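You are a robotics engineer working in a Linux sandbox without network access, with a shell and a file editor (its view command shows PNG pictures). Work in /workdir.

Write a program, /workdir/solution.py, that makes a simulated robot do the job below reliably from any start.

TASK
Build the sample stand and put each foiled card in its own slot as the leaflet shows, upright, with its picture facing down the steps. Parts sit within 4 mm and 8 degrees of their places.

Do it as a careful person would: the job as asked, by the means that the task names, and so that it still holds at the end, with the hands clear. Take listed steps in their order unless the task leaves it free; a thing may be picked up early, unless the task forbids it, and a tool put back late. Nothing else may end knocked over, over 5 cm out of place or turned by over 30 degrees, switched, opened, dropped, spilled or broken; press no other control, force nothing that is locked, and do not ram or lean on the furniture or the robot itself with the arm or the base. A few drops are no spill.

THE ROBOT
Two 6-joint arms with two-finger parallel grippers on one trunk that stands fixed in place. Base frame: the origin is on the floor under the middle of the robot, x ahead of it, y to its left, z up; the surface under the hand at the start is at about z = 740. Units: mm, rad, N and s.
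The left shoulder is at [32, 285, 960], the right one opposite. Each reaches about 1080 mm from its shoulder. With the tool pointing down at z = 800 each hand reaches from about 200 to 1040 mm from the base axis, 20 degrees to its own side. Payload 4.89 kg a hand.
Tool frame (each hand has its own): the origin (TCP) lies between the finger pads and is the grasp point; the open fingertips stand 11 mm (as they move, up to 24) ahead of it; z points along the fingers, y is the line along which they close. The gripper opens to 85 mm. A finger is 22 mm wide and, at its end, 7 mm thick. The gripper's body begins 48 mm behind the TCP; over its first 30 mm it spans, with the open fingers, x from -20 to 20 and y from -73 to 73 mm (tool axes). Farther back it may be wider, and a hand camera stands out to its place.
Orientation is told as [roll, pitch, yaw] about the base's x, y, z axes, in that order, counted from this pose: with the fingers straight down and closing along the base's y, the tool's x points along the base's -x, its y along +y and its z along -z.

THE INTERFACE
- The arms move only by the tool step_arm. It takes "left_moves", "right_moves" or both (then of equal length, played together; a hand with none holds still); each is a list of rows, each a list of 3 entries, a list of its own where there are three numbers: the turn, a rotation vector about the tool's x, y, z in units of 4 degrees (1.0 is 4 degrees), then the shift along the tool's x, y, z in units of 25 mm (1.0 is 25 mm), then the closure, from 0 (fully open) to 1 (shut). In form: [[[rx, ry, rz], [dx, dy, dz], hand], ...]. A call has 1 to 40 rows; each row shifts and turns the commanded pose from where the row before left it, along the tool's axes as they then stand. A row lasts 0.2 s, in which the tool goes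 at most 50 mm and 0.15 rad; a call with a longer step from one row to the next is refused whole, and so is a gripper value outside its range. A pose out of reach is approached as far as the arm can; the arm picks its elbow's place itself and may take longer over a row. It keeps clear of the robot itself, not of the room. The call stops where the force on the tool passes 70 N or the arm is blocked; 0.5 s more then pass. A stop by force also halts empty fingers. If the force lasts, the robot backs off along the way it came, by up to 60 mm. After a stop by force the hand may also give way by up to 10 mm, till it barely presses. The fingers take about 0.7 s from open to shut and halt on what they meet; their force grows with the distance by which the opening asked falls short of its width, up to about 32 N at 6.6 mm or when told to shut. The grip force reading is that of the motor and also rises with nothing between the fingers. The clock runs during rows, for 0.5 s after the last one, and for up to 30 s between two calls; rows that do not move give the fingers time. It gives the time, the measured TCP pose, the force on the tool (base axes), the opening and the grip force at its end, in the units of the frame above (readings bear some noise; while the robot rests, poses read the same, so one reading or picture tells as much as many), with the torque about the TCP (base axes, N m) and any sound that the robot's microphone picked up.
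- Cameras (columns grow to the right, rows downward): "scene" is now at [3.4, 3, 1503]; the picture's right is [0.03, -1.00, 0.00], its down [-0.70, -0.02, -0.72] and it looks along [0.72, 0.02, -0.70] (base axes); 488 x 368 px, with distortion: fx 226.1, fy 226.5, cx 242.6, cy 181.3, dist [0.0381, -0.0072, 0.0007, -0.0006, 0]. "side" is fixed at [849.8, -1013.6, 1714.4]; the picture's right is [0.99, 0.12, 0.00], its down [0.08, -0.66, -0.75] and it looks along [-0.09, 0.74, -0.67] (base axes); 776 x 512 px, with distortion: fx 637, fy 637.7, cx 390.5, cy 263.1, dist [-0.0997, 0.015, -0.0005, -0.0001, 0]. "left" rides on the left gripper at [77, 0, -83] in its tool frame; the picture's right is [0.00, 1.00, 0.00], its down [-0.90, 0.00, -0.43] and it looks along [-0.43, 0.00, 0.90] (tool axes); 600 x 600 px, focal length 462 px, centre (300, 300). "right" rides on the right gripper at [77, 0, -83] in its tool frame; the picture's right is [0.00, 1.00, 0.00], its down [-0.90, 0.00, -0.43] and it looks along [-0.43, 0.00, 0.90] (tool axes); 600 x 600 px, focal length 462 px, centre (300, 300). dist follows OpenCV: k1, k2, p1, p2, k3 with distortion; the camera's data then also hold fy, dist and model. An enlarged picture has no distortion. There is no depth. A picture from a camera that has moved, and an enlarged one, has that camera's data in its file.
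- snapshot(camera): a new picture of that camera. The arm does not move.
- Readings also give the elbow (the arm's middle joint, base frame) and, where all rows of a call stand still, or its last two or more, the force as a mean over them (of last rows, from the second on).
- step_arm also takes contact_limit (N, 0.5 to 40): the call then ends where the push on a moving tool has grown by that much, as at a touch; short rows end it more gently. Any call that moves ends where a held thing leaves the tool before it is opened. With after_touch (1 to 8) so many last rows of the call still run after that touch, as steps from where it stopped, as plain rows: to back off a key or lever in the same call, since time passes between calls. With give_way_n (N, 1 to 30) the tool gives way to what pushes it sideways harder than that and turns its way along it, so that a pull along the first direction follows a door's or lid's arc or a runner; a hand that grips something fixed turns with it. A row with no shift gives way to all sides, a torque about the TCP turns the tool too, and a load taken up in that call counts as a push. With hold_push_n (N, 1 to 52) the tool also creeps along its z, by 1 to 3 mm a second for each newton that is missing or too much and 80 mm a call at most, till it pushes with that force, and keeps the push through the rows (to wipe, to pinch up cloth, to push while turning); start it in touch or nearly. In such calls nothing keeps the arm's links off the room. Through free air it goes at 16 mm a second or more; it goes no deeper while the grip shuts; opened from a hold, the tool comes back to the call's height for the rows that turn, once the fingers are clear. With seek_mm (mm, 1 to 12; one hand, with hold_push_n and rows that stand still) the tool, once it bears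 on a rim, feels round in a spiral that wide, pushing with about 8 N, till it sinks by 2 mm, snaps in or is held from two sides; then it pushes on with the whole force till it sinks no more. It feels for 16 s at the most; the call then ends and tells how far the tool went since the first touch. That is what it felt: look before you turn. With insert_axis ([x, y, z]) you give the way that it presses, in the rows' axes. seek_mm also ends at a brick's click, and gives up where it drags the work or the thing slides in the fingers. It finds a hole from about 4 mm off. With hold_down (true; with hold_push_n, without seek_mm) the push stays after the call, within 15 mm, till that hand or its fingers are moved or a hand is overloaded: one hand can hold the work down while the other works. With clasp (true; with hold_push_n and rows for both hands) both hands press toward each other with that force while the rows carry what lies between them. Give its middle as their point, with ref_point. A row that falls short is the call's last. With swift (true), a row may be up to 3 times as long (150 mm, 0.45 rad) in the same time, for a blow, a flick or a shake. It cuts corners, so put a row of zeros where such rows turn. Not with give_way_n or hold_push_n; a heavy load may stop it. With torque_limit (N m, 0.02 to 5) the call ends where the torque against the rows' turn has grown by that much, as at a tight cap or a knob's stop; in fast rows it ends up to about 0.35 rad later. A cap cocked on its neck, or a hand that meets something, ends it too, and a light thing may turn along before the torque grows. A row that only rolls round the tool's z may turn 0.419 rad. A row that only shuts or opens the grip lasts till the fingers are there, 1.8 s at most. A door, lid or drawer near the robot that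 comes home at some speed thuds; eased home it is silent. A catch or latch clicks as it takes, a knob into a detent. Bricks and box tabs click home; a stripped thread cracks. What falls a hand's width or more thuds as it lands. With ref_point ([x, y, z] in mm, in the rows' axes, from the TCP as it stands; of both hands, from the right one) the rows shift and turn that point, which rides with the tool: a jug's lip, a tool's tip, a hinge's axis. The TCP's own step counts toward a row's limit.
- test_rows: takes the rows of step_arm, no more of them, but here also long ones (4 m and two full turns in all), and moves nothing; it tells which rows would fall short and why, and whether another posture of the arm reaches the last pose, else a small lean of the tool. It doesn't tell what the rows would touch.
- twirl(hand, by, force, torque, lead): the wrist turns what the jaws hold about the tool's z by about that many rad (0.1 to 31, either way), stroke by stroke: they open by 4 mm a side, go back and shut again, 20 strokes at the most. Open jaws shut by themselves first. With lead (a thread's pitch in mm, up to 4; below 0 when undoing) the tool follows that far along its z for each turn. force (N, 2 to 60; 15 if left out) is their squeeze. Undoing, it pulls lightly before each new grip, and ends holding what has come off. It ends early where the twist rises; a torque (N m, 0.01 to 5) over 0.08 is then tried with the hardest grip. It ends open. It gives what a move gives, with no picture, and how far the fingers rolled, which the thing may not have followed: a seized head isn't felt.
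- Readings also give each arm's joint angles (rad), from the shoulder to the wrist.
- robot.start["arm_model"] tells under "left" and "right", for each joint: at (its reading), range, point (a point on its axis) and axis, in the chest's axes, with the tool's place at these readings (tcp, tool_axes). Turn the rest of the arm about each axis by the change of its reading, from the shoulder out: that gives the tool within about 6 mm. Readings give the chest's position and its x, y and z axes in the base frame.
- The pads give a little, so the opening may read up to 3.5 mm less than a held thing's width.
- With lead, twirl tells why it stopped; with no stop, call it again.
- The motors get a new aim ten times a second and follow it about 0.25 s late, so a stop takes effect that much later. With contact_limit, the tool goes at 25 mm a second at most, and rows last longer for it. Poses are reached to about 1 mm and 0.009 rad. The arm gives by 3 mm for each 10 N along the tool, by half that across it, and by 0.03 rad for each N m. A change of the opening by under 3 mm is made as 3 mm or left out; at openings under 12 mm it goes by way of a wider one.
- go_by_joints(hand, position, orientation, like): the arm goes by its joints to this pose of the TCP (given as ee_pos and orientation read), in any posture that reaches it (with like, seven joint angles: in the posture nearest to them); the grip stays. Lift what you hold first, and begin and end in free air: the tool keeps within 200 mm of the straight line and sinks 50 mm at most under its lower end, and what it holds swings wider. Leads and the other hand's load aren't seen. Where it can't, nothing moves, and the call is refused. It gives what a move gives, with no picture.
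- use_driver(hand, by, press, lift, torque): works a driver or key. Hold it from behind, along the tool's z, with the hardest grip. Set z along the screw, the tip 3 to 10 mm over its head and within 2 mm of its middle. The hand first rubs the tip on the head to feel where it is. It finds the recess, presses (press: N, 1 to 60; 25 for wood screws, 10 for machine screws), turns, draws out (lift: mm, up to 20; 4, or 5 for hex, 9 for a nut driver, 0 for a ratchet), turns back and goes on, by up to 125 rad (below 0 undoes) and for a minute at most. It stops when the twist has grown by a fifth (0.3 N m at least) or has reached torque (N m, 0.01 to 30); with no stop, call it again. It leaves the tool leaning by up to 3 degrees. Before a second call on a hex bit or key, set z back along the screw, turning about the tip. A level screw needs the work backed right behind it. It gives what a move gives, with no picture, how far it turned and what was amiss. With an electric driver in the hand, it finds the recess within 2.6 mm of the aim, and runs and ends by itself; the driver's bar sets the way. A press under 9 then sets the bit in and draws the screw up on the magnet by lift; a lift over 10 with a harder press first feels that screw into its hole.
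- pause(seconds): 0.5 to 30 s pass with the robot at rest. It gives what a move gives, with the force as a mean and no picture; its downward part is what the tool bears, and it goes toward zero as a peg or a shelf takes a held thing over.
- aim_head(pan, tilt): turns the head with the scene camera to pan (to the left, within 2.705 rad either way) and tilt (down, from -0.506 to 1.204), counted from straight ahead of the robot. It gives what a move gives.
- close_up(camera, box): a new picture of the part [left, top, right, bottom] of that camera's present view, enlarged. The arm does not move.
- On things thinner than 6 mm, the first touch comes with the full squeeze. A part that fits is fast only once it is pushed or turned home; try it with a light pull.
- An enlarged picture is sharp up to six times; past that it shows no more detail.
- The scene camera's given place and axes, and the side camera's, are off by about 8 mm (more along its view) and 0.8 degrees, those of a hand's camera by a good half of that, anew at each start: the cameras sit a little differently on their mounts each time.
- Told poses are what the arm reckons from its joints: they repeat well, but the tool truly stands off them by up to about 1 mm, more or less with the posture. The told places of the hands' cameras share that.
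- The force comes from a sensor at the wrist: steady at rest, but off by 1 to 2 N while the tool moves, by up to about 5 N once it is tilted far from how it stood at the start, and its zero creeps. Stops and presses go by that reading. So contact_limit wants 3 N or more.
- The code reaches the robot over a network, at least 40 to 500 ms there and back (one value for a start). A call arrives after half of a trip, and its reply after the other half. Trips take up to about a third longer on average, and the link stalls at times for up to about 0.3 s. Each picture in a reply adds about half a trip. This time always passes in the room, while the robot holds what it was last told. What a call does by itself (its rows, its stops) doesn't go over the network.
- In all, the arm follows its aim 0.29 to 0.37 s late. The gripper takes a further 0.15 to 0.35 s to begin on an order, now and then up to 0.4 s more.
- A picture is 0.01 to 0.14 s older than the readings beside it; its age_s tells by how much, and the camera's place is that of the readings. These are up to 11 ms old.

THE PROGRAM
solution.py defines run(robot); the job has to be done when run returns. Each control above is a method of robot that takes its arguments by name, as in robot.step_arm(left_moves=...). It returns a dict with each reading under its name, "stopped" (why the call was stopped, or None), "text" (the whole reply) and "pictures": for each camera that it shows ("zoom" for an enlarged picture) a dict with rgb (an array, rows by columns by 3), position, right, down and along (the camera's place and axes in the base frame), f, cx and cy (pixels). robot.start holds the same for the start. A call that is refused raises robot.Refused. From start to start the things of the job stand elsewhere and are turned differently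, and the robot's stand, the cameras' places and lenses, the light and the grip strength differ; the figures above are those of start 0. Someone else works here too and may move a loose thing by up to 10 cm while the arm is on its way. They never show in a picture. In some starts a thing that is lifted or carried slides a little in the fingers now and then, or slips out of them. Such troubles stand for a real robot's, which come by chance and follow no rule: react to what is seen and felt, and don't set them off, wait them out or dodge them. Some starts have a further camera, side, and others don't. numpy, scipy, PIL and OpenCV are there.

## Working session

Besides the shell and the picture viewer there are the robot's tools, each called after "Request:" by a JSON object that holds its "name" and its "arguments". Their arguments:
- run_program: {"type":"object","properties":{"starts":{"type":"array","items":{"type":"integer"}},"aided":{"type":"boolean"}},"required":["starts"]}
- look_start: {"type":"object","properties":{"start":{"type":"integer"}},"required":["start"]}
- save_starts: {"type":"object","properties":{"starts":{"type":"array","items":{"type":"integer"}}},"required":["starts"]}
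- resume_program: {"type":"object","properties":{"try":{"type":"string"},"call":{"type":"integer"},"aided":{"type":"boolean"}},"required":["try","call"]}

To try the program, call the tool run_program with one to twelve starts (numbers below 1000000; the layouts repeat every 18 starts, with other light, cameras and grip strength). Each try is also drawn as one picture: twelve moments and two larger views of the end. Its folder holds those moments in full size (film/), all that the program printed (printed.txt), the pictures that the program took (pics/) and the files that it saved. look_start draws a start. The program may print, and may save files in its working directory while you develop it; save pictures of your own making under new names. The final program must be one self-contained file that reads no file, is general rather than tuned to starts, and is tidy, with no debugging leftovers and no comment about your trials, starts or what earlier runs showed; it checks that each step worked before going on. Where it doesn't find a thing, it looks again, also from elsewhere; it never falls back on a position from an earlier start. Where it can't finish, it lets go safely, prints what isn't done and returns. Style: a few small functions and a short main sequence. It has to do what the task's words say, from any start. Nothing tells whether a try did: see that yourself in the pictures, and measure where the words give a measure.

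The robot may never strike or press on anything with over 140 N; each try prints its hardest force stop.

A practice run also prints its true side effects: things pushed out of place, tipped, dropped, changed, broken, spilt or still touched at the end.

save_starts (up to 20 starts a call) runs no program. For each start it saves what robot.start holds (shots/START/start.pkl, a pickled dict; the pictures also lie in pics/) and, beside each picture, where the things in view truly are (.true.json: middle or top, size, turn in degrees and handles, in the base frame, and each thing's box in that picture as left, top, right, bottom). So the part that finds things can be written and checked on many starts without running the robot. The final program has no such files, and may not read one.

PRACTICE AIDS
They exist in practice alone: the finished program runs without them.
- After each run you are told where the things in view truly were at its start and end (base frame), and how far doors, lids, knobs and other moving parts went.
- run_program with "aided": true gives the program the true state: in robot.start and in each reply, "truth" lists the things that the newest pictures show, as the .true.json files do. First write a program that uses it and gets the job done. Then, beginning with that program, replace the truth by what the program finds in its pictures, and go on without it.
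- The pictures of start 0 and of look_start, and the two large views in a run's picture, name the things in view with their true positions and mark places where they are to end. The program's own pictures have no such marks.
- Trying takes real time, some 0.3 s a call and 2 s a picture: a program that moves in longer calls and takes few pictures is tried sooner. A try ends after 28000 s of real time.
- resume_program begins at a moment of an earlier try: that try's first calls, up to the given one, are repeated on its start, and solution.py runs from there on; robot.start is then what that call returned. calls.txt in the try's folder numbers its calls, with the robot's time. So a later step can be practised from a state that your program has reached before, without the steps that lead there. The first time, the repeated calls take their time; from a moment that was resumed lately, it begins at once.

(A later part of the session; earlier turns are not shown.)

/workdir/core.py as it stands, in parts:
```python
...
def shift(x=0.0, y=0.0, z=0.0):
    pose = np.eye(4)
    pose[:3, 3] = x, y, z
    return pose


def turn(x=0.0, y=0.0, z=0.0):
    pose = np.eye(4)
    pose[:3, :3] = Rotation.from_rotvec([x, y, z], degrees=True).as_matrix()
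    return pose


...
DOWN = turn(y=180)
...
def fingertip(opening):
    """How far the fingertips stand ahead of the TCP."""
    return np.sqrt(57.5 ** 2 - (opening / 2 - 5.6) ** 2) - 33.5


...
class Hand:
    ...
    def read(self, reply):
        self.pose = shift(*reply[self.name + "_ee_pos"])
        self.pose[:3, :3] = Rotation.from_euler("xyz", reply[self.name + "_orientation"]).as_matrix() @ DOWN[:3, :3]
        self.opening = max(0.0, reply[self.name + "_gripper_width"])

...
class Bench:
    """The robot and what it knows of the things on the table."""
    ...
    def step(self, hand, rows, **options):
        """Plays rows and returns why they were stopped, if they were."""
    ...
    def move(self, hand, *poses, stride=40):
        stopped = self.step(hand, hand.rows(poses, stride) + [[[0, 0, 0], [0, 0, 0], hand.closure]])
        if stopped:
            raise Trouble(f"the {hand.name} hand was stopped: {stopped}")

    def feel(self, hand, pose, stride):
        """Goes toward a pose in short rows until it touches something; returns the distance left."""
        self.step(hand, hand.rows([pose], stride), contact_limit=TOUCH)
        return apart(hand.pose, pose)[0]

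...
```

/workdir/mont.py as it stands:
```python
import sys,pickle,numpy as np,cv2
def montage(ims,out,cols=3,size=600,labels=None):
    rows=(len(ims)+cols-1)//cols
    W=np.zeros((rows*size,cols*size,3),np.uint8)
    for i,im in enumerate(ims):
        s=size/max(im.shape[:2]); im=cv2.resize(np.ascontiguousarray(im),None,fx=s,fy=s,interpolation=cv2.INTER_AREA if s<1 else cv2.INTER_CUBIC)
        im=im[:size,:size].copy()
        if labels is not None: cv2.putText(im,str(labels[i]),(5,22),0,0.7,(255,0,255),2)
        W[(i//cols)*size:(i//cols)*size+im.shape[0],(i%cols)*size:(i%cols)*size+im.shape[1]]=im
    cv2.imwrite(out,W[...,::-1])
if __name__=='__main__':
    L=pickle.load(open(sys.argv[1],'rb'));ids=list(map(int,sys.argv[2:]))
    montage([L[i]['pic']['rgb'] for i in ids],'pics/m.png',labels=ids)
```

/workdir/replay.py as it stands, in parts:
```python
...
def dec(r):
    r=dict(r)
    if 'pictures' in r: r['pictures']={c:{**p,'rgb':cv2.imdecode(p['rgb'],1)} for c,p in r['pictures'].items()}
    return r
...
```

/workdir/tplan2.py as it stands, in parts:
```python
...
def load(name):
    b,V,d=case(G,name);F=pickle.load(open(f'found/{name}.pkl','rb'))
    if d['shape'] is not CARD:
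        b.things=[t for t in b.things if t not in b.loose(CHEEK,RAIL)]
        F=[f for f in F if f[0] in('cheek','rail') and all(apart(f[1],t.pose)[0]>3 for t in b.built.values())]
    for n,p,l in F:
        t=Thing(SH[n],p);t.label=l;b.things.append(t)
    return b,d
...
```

```bash
cd /workdir && python3 -c "
import json,glob
f=glob.glob('shots/0/**/*scene.true.json',recursive=True)[0];d=json.load(open(f));print(d.keys());print([t for t in d['things'] if 'sample' in t['name']][0])" | cut -c1-600; sed -n '/^def shoves/,/^# ---/p' runs/032_start2018/solution.py | head -40; sed -n '/^def slide/,/^def glance/p' runs/032_start2018/solution.py | head -24; grep -h "^SLID\|^AGAIN card" runs/03[0-2]*/printed.txt | cut -c1-150 | head -24
```

```text
dict_keys(['time_s', 'things'])
{'name': 'flower sample', 'centre': [753.0, -333.0, 789.0], 'size': [55.0, 2.0, 75.0], 'yaw': -90.0, 'tilt': 0, 'foot_top_z': [752.0, 827.0], 'box': [311, 176, 327, 186]}
def slides(bench, card):
    """The hand, its opening and its way for each means to slide a lying card to the rack's or the board's front edge.

    The open fingers turn it on the spot and shove it by its edges, first aside if need be. Where they have no room
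    beside it, they drag it along under their tips.
    """
    others, board, lying = bench.obstacles([card]), bench.board.pose, inv(bench.board.pose) @ card.pose
    (x, y, z), yaw = apply(lying, CARD.middle), heading(lying[:2, 0]) + 90
    on_rack = abs(x) < 125 and abs(y + 265) < 80
    front, lanes = (-114, (-265, -300, -230)) if on_rack else (-149, np.clip((y, y - 50, y + 50), -325, 325))
    low = max(apply(lying, CARD.points)[:, 2].min(), 24 if on_rack else 12)
    styles = [(True, 0, 0)] + [(False, 0, 0)] * int(z < low + 6) + [*itertools.product([True], (0, 30, -30), (70, -70))]
    stances = (0, 0), (18, 0), (-18, 0), (18, 20), (-18, -20)
    for (shove, veer, aside), (along, lean), across, extra, lane, flip, hand in itertools.product(
            styles, stances, (0, 90), (0, 180, -180), lanes, (0, 180), bench.nearest(card.pose[:, 3])):
        opening, swing = (80 if across else 60) if shove else 30, (-yaw - across) % 180 - 90 + extra
        tips = shift(z=(low if shove else z) + 3 + abs(lean) / 5) @ turn(y=lean)
        tool = tips @ shift(z=fingertip(opening)) @ turn(z=flip) @ DOWN
        first = shift(x, y) @ turn(z=yaw + across) @ shift(along)
        second = first @ turn(z=veer) @ shift(y=aside)
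        way = [first, first @ turn(z=veer), second, second @ turn(z=(swing - veer) * shove),
               shift(front, lane) @ turn(z=yaw + across + swing) @ shift(along)]
        load = gripper(opening) + [(inv(first @ tool) @ shift(z=6) @ lying, CARD.boxes)]
        if (abs(swing) < 125 and (abs(second[:2, 3]) < BOARD.size[:2] / 2 - 8).all()
AGAIN card ('cream', 'wreath') [ 903.   -247.19  790.24] normal [-1.    0.01  0.01] up [ 0.01 -0.    1.  ]
AGAIN card ('blue', 'flower') [ 702.48 -332.88  790.81] normal [-1. -0.  0.] up [ 0. -0.  1.]
AGAIN card ('black', 'flower') [ 752.45 -247.04  790.44] normal [-1.   -0.    0.01] up [0.01 0.   1.  ]
AGAIN card ('cream', 'star') [ 853.15 -333.2   789.21] normal [-1.  0.  0.] up [0. 0. 1.]
AGAIN card ('black', 'star') [ 802.31 -332.95  790.41] normal [-1.    0.    0.01] up [ 0.01 -0.    1.  ]
AGAIN card ('black', 'wreath') [ 702.52 -247.11  790.45] normal [-1.    0.    0.01] up [0.01 0.   1.  ]
AGAIN card ('cream', 'flower') [ 769.98 -214.51  802.71] normal [-1. -0.  0.] up [0. 0. 1.]
AGAIN card ('blue', 'wreath') [722.33 -94.31 767.66] normal [ 0.37 -0.01 -0.93] up [-0.93  0.05 -0.37]
SLID True [722.33 -94.31 767.66] [-111.7    -0.45   87.17] -> [ 687.33 -154.85  767.77] [-111.72   -0.48   73.01] up [-0.89  0.27 -0.37]
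AGAIN card ('cream', 'wreath') [ 903.56 -247.24  790.1 ] normal [-1.    0.    0.01] up [ 0.01 -0.    1.  ]
AGAIN card ('blue', 'flower') [ 702.63 -333.22  790.37] normal [-1. -0.  0.] up [0. 0. 1.]
AGAIN card ('black', 'flower') [ 752.4  -247.15  790.4 ] normal [-1.    0.    0.02] up [0.02 0.   1.  ]
AGAIN card ('cream', 'star') [ 853.5  -333.59  789.01] normal [-1.    0.    0.01] up [0.01 0.   1.  ]
AGAIN card ('black', 'star') [ 802.94 -333.28  790.18] normal [-1.    0.01  0.01] up [ 0.01 -0.    1.  ]
AGAIN card ('black', 'wreath') [ 702.62 -247.18  790.45] normal [-1.    0.    0.01] up [ 0.01 -0.    1.  ]
AGAIN card ('cream', 'flower') [ 770.02 -214.51  802.52] normal [-1.   -0.01  0.  ] up [0.   0.01 1.  ]
AGAIN card ('blue', 'wreath') [ 717.54 -135.22  767.48] normal [ 0.29 -0.   -0.96] up [-0.7  -0.68 -0.21]
AGAIN card ('blue', 'star') [ 803.36 -247.22  789.67] normal [ 1.  0. -0.] up [0. 0. 1.]
SLID True [ 717.54 -135.22  767.48] [-102.48   11.44  131.75] -> [ 651.85 -113.15  749.4 ] [-102.52   11.71  135.3 ] up [-0.66 -0.72 -0.21]
AGAIN card ('cream', 'wreath') [ 903.31 -247.05  789.96] normal [-1.   -0.01  0.01] up [ 0.01 -0.    1.  ]
AGAIN card ('blue', 'flower') [ 702.71 -333.12  790.72] normal [-1.   -0.    0.01] up [ 0.01 -0.    1.  ]
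AGAIN card ('black', 'flower') [ 752.52 -247.16  790.33] normal [-1.    0.    0.02] up [0.02 0.   1.  ]
AGAIN card ('cream', 'star') [ 853.55 -333.38  789.  ] normal [-1.    0.    0.01] up [0.01 0.   1.  ]
AGAIN card ('black', 'star') [ 803.02 -333.15  790.24] normal [-1.    0.01  0.  ] up [0. 0. 1.]
```

```bash
cd /workdir && grep -n -B4 -m1 "^SLID" runs/039_start4015/printed.txt | cut -c1-130; grep -E "^4[2-3][0-9] " runs/039_start4015/calls.txt | tr '\n' ';'
cat > exp_drag.py <<'E'
def run(robot):
    np.set_printoptions(precision=1, suppress=True)
    robot.start.update({'arm_model': {h: {'point': [[32, 285 * s, 0]]} for h, s in (('left', 1), ('right', -1))}, 'chest position': [0, 0, 960]})
    b = Bench(robot); h = b.right
    def card():
        r = robot.snapshot(camera='right')
        T = r['truth']; T = T['things'] if isinstance(T, dict) else T
        t = min((t for t in T if 'sample' in t['name']), key=lambda t: t['centre'][2])
        return np.array(t['centre'], float), t['yaw']
    def up(z=60): b.move(h, shift(z=z) @ h.pose, stride=10)
    b.move(h, shift(h.pose[0, 3], h.pose[1, 3], 1000) @ DOWN, shift(780, -240, 1000) @ DOWN)
    def stroke(name, force=5, stride=6, opening=30, yaw=0, roll=0, lean=0, dist=30, limit=12, hold=True, way=(-1, 0), edge=0, deeper=0):
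        c, a = card(); way = np.array(way, float)
        if c[0] < 790: way = -way
        tip = fingertip(opening)
        off = opening / 2 * np.sign(roll) if roll else 0   # the lower fingertip goes over the middle
        def tool(z, d=0):
            base = shift(*(c[:2] + (d - edge) * way), z) @ turn(z=yaw) @ turn(y=lean) @ turn(x=roll)
            return base @ shift(0, off + (7 * np.sign(roll) if roll else 0), tip) @ DOWN
        h.closure = 1 - opening / 85
        b.move(h, tool(830), stride=30); b.move(h, tool(785 + abs(lean) / 5), stride=10)
        b.feel(h, tool(755), 1); z = h.pose[2, 3]
        if deeper: b.move(h, shift(z=-deeper) @ h.pose)
        opt = {'hold_push_n': force} if hold else {}
        if limit: opt['contact_limit'] = limit
        if hold: b.step(h, h.rows([h.pose] * 6, 6), hold_push_n=force)
        p0 = h.pose[:3, 3]
        rows = h.rows([shift(*dist * way) @ h.pose], stride)
        r = robot.step_arm(right_moves=rows[:40], **opt); h.read(r); went = h.pose[:3, 3] - p0
        up(); b.move(h, shift(c[0] - 40, c[1], 930) @ DOWN)
        c2, a2 = card()
        print('%-22s from %s way %s went %s card %s turn %.0f F %s %s' % (name, c, way, went, c2 - c, a2 - a, r['right_contact_force'], (r['stopped'] or '')[:30]))
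    for name, k in TESTS: stroke(name, **k)
TESTS = [('base', {}), ('f2', dict(force=2)), ('f12', dict(force=12, limit=0)), ('f25', dict(force=25, limit=0)), ('slow', dict(stride=1)),
    ('fast', dict(stride=30, limit=0)), ('nohold', dict(hold=False)), ('nohold fast', dict(hold=False, stride=30, limit=0, deeper=1)), ('yaw90', dict(yaw=90, opening=48)),
    ('roll20 y90', dict(yaw=90, roll=20)), ('roll-20 y90', dict(yaw=90, roll=-20)), ('roll20', dict(roll=20)), ('lean20', dict(lean=20)), ('lean-20', dict(lean=-20)),
    ('base', {}), ('edge f2', dict(edge=55, force=2, dist=40)), ('edge f2', dict(edge=55, force=2, dist=40)), ('edge f5', dict(edge=55, force=5, dist=40)),
    ('edge y90', dict(edge=52, yaw=90, opening=6, force=2, dist=40)), ('edge nohold', dict(edge=55, hold=False, dist=40))]
E
cat core.py exp_drag.py > solution.py
```

```text
417-   SEATED cream star card of step 3 True 1.01 mm 0.93 deg [856.45 -59.86 887.16]
418-   #448 feel went [  0.    2.  -57.9] left 1.85 F [-0.8, 0.6, 0.0] T [-0.09, -0.13, 0.01] 
419-   #449 STOP stopped in row 10 (right hand): touch
420-   #449 feel went [ 0.3 -0.8 -6.9] left 10.46 F [-1.1, 0.1, 0.8] T [0.01, -0.14, 0.0] 
421:SLID True [ 865.5  -196.93  766.58] [-88.61  -0.47  90.45] -> [ 690.94 -239.46  764.08] [-88.73  -0.59  89.98] up [-1.    0.  
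420 958.0 s step_arm;421 959.6 s step_arm;422 961.8 s step_arm;423 962.0 s snapshot;424 962.3 s close_up;425 967.3 s step_arm;426 967.5 s snapshot;427 969.0 s step_arm;428 974.0 s step_arm;429 975.6 s step_arm;430 977.6 s step_arm;431 981.0 s step_arm;432 981.2 s snapshot;433 981.5 s close_up;434 985.6 s step_arm;435 987.2 s step_arm;436 987.4 s snapshot;437 987.8 s close_up;438 989.2 s step_arm;439 990.1 s step_arm;
```

Request:
{"name": "resume_program", "arguments": {"try": "039_start4015", "call": 447, "aided": true}}

```text
start 4015: the program ran to its end; ended at 1374 s after 179 calls; force stops 0; side effects: none; picture: runs/040_start4015/film.png
truly, at the start (base frame, mm): stepped cheek middle [720.0, 355.0, 798.0], turned -90.0 degrees; stepped cheek middle [886.0, 355.0, 798.0], turned -90.0 degrees; card rail middle [803.0, 290.0, 761.0], turned 0.0 degrees; flower sample middle [753.0, -283.0, 789.0], turned -90.0 degrees; star sample middle [853.0, -197.0, 789.0], turned -90.0 degrees; wreath sample middle [703.0, -197.0, 789.0], turned -90.0 degrees; card rail middle [803.0, 235.0, 761.0], turned 0.0 degrees; star sample middle [803.0, -283.0, 789.0], turned -90.0 degrees; wreath sample middle [903.0, -197.0, 789.0], turned -90.0 degrees; flower sample middle [703.0, -283.0, 789.0], turned -90.0 degrees; card rail middle [676.0, 45.0, 761.0], turned 80.0 degrees; wreath sample middle [803.0, -197.0, 789.0], turned -90.0 degrees; flower sample middle [753.0, -197.0, 789.0], turned -90.0 degrees; star sample middle [853.0, -283.0, 789.0], turned -90.0 degrees; work board middle [803.0, 25.0, 752.0], turned -90.0 degrees; stand plinth middle [813.0, 5.0, 761.0], turned -90.0 degrees
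truly, at the end (base frame, mm): stepped cheek middle [813.0, -100.0, 806.0], turned -90.0 degrees; stepped cheek middle [813.0, 109.0, 806.0], turned -90.0 degrees; card rail middle [814.0, 4.0, 825.0], turned 90.0 degrees; flower sample middle [771.0, 68.0, 833.0], turned -90.0 degrees; star sample middle [771.0, 4.0, 833.0], turned -90.0 degrees; wreath sample middle [769.0, -60.0, 833.0], turned -90.0 degrees; card rail middle [857.0, 4.0, 851.0], turned -90.0 degrees; star sample middle [814.0, 68.0, 859.0], turned -90.0 degrees; wreath sample middle [778.0, -194.0, 765.0], turned -90.0 degrees; flower sample middle [814.0, -60.0, 859.0], turned -90.0 degrees; card rail middle [769.0, 4.0, 799.0], turned 90.0 degrees; wreath sample middle [857.0, 68.0, 885.0], turned -90.0 degrees; flower sample middle [856.0, 5.0, 885.0], turned -90.0 degrees; star sample middle [859.0, -60.0, 885.0], turned -90.0 degrees; work board middle [803.0, 25.0, 752.0], turned -90.0 degrees; stand plinth middle [813.0, 5.0, 761.0], turned -90.0 degrees
  765.] way [-1.  0.] went [-27.7  -0.5   0.1] card [-22.   0.   0.] turn 0 F [6.0, -0.3, 12.0] 
f25                    from [ 815. -197.  765.] way [-1.  0.] went [-23.5  -0.4   0.1] card [-25.   0.   0.] turn 0 F [11.4, -0.1, 26.3] 
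slow                   from [ 790. -197.  765.] way [-1.  0.] went [-29.5   0.4  -0.1] card [-1.  0.  0.] turn -1 F [2.2, 0.1, 5.1] 
fast                   from [ 789. -197.  765.] way [ 1. -0.] went [29.4  0.5  0.1] card [12.  0.  0.] turn 0 F [-4.1, -0.5, 6.6] 
nohold                 from [ 801. -197.  765.] way [-1.  0.] went [-30.1  -0.3   0.2] card [-4.  0.  0.] turn 0 F [-0.3, 0.4, 0.4] 
nohold fast            from [ 797. -197.  765.] way [-1.  0.] went [-30.2  -0.4   0. ] card [-10.   0.   0.] turn 0 F [1.4, 0.5, 2.1] 
yaw90                  from [ 787. -197.  765.] way [ 1. -0.] went [29.7 -0.4 -0.5] card [15.  0.  0.] turn 1 F [-1.8, 0.4, 4.3] 
roll20 y90             from [ 802. -197.  765.] way [-1.  0.] went [-30.   -0.1   0.4] card [-7.  0.  0.] turn 0 F [0.0, 0.7, 0.7] 
roll-20 y90            from [ 795. -197.  765.] way [-1.  0.] went [-27.2  -0.7  -6.9] card [-6. -1.  0.] turn 0 F [0.3, -0.7, 2.0] 
roll20                 from [ 789. -198.  765.] way [ 1. -0.] went [ 9.4 -0.5  0.4] card [7. 3. 0.] turn -1 F [-0.9, -0.8, 2.8] stopped in row 4 (right hand):
lean20                 from [ 796. -195.  765.] way [-1.  0.] went [-29.1   0.5   1.7] card [-6.  0.  0.] turn 0 F [-0.7, 0.2, 0.2] 
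lean-20                from [ 790. -195.  765.] way [-1.  0.] went [-21.4  -0.6   0.3] card [-16.   0.   0.] turn 1 F [-0.7, 0.0, -0.3] stopped in row 6 (right hand):
base                   from [ 774. -195.  765.] way [ 1. -0.] went [ 7.3 -0.5  0.3] card [6. 0. 0.] turn 0 F [-2.6, -0.3, 4.5] stopped in row 4 (right hand):
edge f2                from [ 780. -195.  765.] way [ 1. -0.] went [11.4  0.2  0.3] card [8. 0. 0.] turn -1 F [-0.2, 0.4, 1.0] stopped in row 4 (right hand):
edge f2                from [ 788. -195.  765.] way [ 1. -0.] went [21.6 -0.7 -0.1] card [21.  0.  0.] turn 0 F [-2.6, 0.5, 4.6] stopped in row 6 (right hand):
edge f5                from [ 809. -195.  765.] way [-1.  0.] went [-38.8   0.1   0.4] card [-33.   1.   0.] turn 0 F [2.3, 0.0, 4.5] 
edge y90               from [ 776. -194.  765.] way [ 1. -0.] went [39.4  0.3  0.1] card [35.  0.  0.] turn 0 F [-1.2, -0.3, 1.4] 
edge nohold            from [ 811. -194.  765.] way [-1.  0.] went [-39.6  -0.2   0.3] card [-33.   0.   0.] turn 0 F [-0.4, -0.5, 0.1]
```

```bash
cd /workdir; head -3 runs/040_start4015/printed.txt | cut -c1-200
```

```text
base                   from [ 865. -197.  765.] way [-1.  0.] went [-30.1  -0.1   0. ] card [-21.   0.   0.] turn 0 F [1.6, 0.6, 5.4] 
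f2                     from [ 844. -197.  765.] way [-1.  0.] went [-29.9   0.1  -0.2] card [-7.  0.  0.] turn 0 F [-0.1, -0.1, 0.0] 
f12                    from [ 837. -197.  765.] way [-1.  0.] went [-27.7  -0.5   0.1] card [-22.   0.   0.] turn 0 F [6.0, -0.3, 12.0] 
```

```bash
cd /workdir && python3 - <<'E'
s=open('exp_drag.py').read()
s=s.replace("deeper=0):","deeper=0, spin=0, side=0):").replace("if c[0] < 790: way = -way","if c[0] < 800: way = -way\n        way = np.array([way[0], (-240 + side - c[1]) / dist])")
s=s.replace("rows = h.rows([shift(*dist * way) @ h.pose], stride)","rows = h.rows([shift(*dist * way) @ h.pose @ turn(z=-spin)], stride)")
s=s.replace("b.step(h, h.rows([h.pose] * 6, 6), hold_push_n=force)","b.step(h, h.rows([h.pose] * 4, 6), hold_push_n=force)")
s=s[:s.index('TESTS = [')]+'''TESTS = [(str(f), dict(force=f, dist=120, limit=l, **k)) for f, l, k in [(15, 25, dict(side=43)), (15, 25, dict(side=43)), (20, 25, dict(side=43)), (20, 25, dict(side=43)), (25, 30, dict(side=43)), (25, 30, dict(side=43)),
  (20, 25, dict(side=43, opening=48, yaw=90)), (20, 25, dict(side=43, opening=48, yaw=90)), (20, 25, dict(spin=45)), (20, 25, dict(spin=45)), (20, 25, dict(spin=-90, side=-60)), (20, 0, dict(side=-43, stride=12)), (20, 0, dict(side=-43, stride=12)), (20, 25, dict(side=-43, stride=3.1))]]
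'''
open('exp_drag.py','w').write(s)
E
cat core.py exp_drag.py > solution.py
```

```text
(no output)
```

Request:
{"name": "resume_program", "arguments": {"try": "039_start4015", "call": 447, "aided": true}}

```text
start 4015: the program crashed; ended at 1114 s after 49 calls; force stops 1, the hardest at 71 N; side effects: sample cream wreath is still touched; picture: runs/041_start4015/film.png
truly, at the start (base frame, mm): stepped cheek middle [720.0, 355.0, 798.0], turned -90.0 degrees; stepped cheek middle [886.0, 355.0, 798.0], turned -90.0 degrees; card rail middle [803.0, 290.0, 761.0], turned 0.0 degrees; flower sample middle [753.0, -283.0, 789.0], turned -90.0 degrees; star sample middle [853.0, -197.0, 789.0], turned -90.0 degrees; wreath sample middle [703.0, -197.0, 789.0], turned -90.0 degrees; card rail middle [803.0, 235.0, 761.0], turned 0.0 degrees; star sample middle [803.0, -283.0, 789.0], turned -90.0 degrees; wreath sample middle [903.0, -197.0, 789.0], turned -90.0 degrees; flower sample middle [703.0, -283.0, 789.0], turned -90.0 degrees; card rail middle [676.0, 45.0, 761.0], turned 80.0 degrees; wreath sample middle [803.0, -197.0, 789.0], turned -90.0 degrees; flower sample middle [753.0, -197.0, 789.0], turned -90.0 degrees; star sample middle [853.0, -283.0, 789.0], turned -90.0 degrees; work board middle [803.0, 25.0, 752.0], turned -90.0 degrees; stand plinth middle [813.0, 5.0, 761.0], turned -90.0 degrees
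truly, at the end (base frame, mm): stepped cheek middle [813.0, -100.0, 806.0], turned -90.0 degrees; stepped cheek middle [813.0, 109.0, 806.0], turned -90.0 degrees; card rail middle [813.0, 4.0, 825.0], turned 90.0 degrees; flower sample middle [771.0, 68.0, 833.0], turned -90.0 degrees; star sample middle [771.0, 4.0, 833.0], turned -90.0 degrees; wreath sample middle [769.0, -60.0, 833.0], turned -90.0 degrees; card rail middle [856.0, 4.0, 851.0], turned -90.0 degrees; star sample middle [814.0, 68.0, 859.0], turned -90.0 degrees; wreath sample middle [807.0, -197.0, 789.0], turned -90.0 degrees; flower sample middle [814.0, -60.0, 859.0], turned -90.0 degrees; card rail middle [769.0, 4.0, 799.0], turned 90.0 degrees; wreath sample middle [857.0, 68.0, 885.0], turned -90.0 degrees; flower sample middle [856.0, 5.0, 885.0], turned -90.0 degrees; star sample middle [858.0, -60.0, 885.0], turned -90.0 degrees; work board middle [803.0, 25.0, 752.0], turned -90.0 degrees; stand plinth middle [813.0, 5.0, 761.0], turned -90.0 degrees
15                     from [ 865. -197.  765.] way [-1.  0.] went [-115.4   -0.4   -1.9] card [-26.  -1.   0.] turn -1 F [9.6, -0.3, 16.2] 
15                     from [ 839. -198.  765.] way [-1.  0.] went [-115.6   -0.1   -2.1] card [0. 1. 0.] turn 0 F [8.6, 0.8, 15.8] 
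20                     from [ 839. -197.  765.] way [-1.  0.] went [-22.   -0.5   0.7] card [1. 0. 0.] turn 0 F [0.0, 0.8, 1.7] stopped in row 7 (right hand):
20                     from [ 840. -197.  765.] way [-1.  0.] went [-67.9   0.2  -1.7] card [ 0. -1.  0.] turn 0 F [-1.8, 1.0, 2.6] stopped in row 15 (right hand)
25                     from [ 840. -198.  765.] way [-1.  0.] went [-88.    0.   -6.1] card [-34.   2.  24.] turn 0 F [-3.3, 0.5, 5.9] stopped in row 19 (right hand)
Traceback (most recent call last):
  File "solution.py", line 1500, in run
    for name, k in TESTS: stroke(name, **k)
                          ~~~~~~^^^^^^^^^^^
  File "solution.py", line 1488, in stroke
    b.move(h, tool(830), stride=30); b.move(h, tool(785 + abs(lean) / 5), stride=10)
                                     ~~~~~~^^^^^^^^^^^^^^^^^^^^^^^^^^^^^^^^^^^^^^^^^
  File "solution.py", line 668, in move
    raise Trouble(f"the {hand.name} hand was stopped: {stopped}")
<run_path>.Trouble: the right hand was stopped: stopped in row 6 (right hand): the force on the tool passed its limit at 71 N (the readings are from after the stop); the commanded pose is now the measured one
```

```bash
cd /workdir; cat runs/041_start4015/printed.txt | sed 's/   */ /g' | cut -c1-200 | head -8
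```

```text
15 from [ 865. -197. 765.] way [-1. 0.] went [-115.4 -0.4 -1.9] card [-26. -1. 0.] turn -1 F [9.6, -0.3, 16.2] 
15 from [ 839. -198. 765.] way [-1. 0.] went [-115.6 -0.1 -2.1] card [0. 1. 0.] turn 0 F [8.6, 0.8, 15.8] 
20 from [ 839. -197. 765.] way [-1. 0.] went [-22. -0.5 0.7] card [1. 0. 0.] turn 0 F [0.0, 0.8, 1.7] stopped in row 7 (right hand):
20 from [ 840. -197. 765.] way [-1. 0.] went [-67.9 0.2 -1.7] card [ 0. -1. 0.] turn 0 F [-1.8, 1.0, 2.6] stopped in row 15 (right hand)
25 from [ 840. -198. 765.] way [-1. 0.] went [-88. 0. -6.1] card [-34. 2. 24.] turn 0 F [-3.3, 0.5, 5.9] stopped in row 19 (right hand)
Traceback (most recent call last):
```

```bash
cd /workdir && sed -n '/^DROP black star/,/^AGAIN lacking/p' runs/039_start4013/printed.txt | grep -v SEATED | cut -c1-130 | head -24; python3 - <<'E'
from replay import *
log=load('039_start4013')
ids=[i for i in range(301,335) if log[i][2].get('pictures')]
print(ids)
ims=[list(dec(log[i][2])['pictures'].values())[0]['rgb'] for i in ids[:10]]
ims=[ims[k] for k in (2,3,4,5,7,9)]
montage(ims,'pics/m.png',3,520,[ids[k] for k in (2,3,4,5,7,9)])
E
```

```text
DROP black star card of step 2 row 5 at [   4.18 -166.92  151.18] call 300
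   #301 grip 0 -> 0.0  22.4 N  F [0.1, -1.0, -0.2]
Setback: practice drop.
   #302 grip 10 -> 10.0  0.0 N  F [0.0, -0.9, -0.1]
   #308 fit(2 views) plinth 0.92 d=0.13 0.08 -0.07 -0.04 0.10 0.01 | 0.92 0.94 0.91 0.97 0.99 0.99 0.88 0.90 0.89
   #323 fit(10 views) card 0.83 d=-0.07 0.66 0.79 0.18 0.06 -0.36 | 0.83 0.88 0.77 0.78 0.76 0.20
   #323 search(10 views) card 0.28 d=-3.56 -14.68 5.04 -6.50 5.90 -0.47
   #323 search(10 views) card 0.80 d=5.16 14.69 -2.51 -14.13 0.90 8.54
   #323 search(10 views) card 0.41 d=-0.19 5.06 5.25 4.76 -3.68 14.23
   #323 search(10 views) card 0.54 d=0.14 1.11 -0.53 0.75 1.32 -1.68
   #323 search(10 views) card 0.28 d=1.04 13.90 4.98 5.64 -1.59 7.27
   #323 search(10 views) card 0.82 d=-16.80 20.92 -1.98 -9.89 2.45 0.80
   #323 search(10 views) card 0.30 d=-1.81 8.94 4.90 4.61 -1.37 15.82
   #323 search(10 views) card 0.69 d=-13.78 -26.80 1.39 -3.79 -2.59 -8.81
   #323 search(10 views) card 0.83 d=-1.13 -25.18 -4.19 -9.64 -1.04 -9.48
   #323 search(10 views) card 0.75 d=-0.12 0.92 -0.32 0.77 0.09 -0.58
   #323 search(10 views) card 0.32 d=-1.95 -16.33 5.40 -6.16 5.99 -0.49
   #323 search(10 views) card 0.80 d=7.54 19.98 -1.95 -8.15 -0.98 7.13
   #323 search(10 views) card 0.78 d=-3.71 -3.03 4.82 -4.88 -5.20 6.16
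   #323 search(10 views) card 0.75 d=0.01 -0.36 -0.10 0.70 0.07 -0.49
   #323 fit(10 views) 
AGAIN card ('blue', 'wreath') [ 801.95 -247.28  789.86] normal [-1.    0.01  0.01] up [0.01 0.   1.  ]
AGAIN card ('black', 'flower') [ 752.09 -247.22  789.58] normal [-1.   -0.    0.01] up [ 0.01 -0.    1.  ]
AGAIN card ('cream', 'star') [ 853.44 -333.61  789.62] normal [-1.    0.01 -0.01] up [-0.01  0.01  1.  ]
[306, 308, 310, 312, 314, 316, 318, 320, 322, 323, 325, 331, 332]
```

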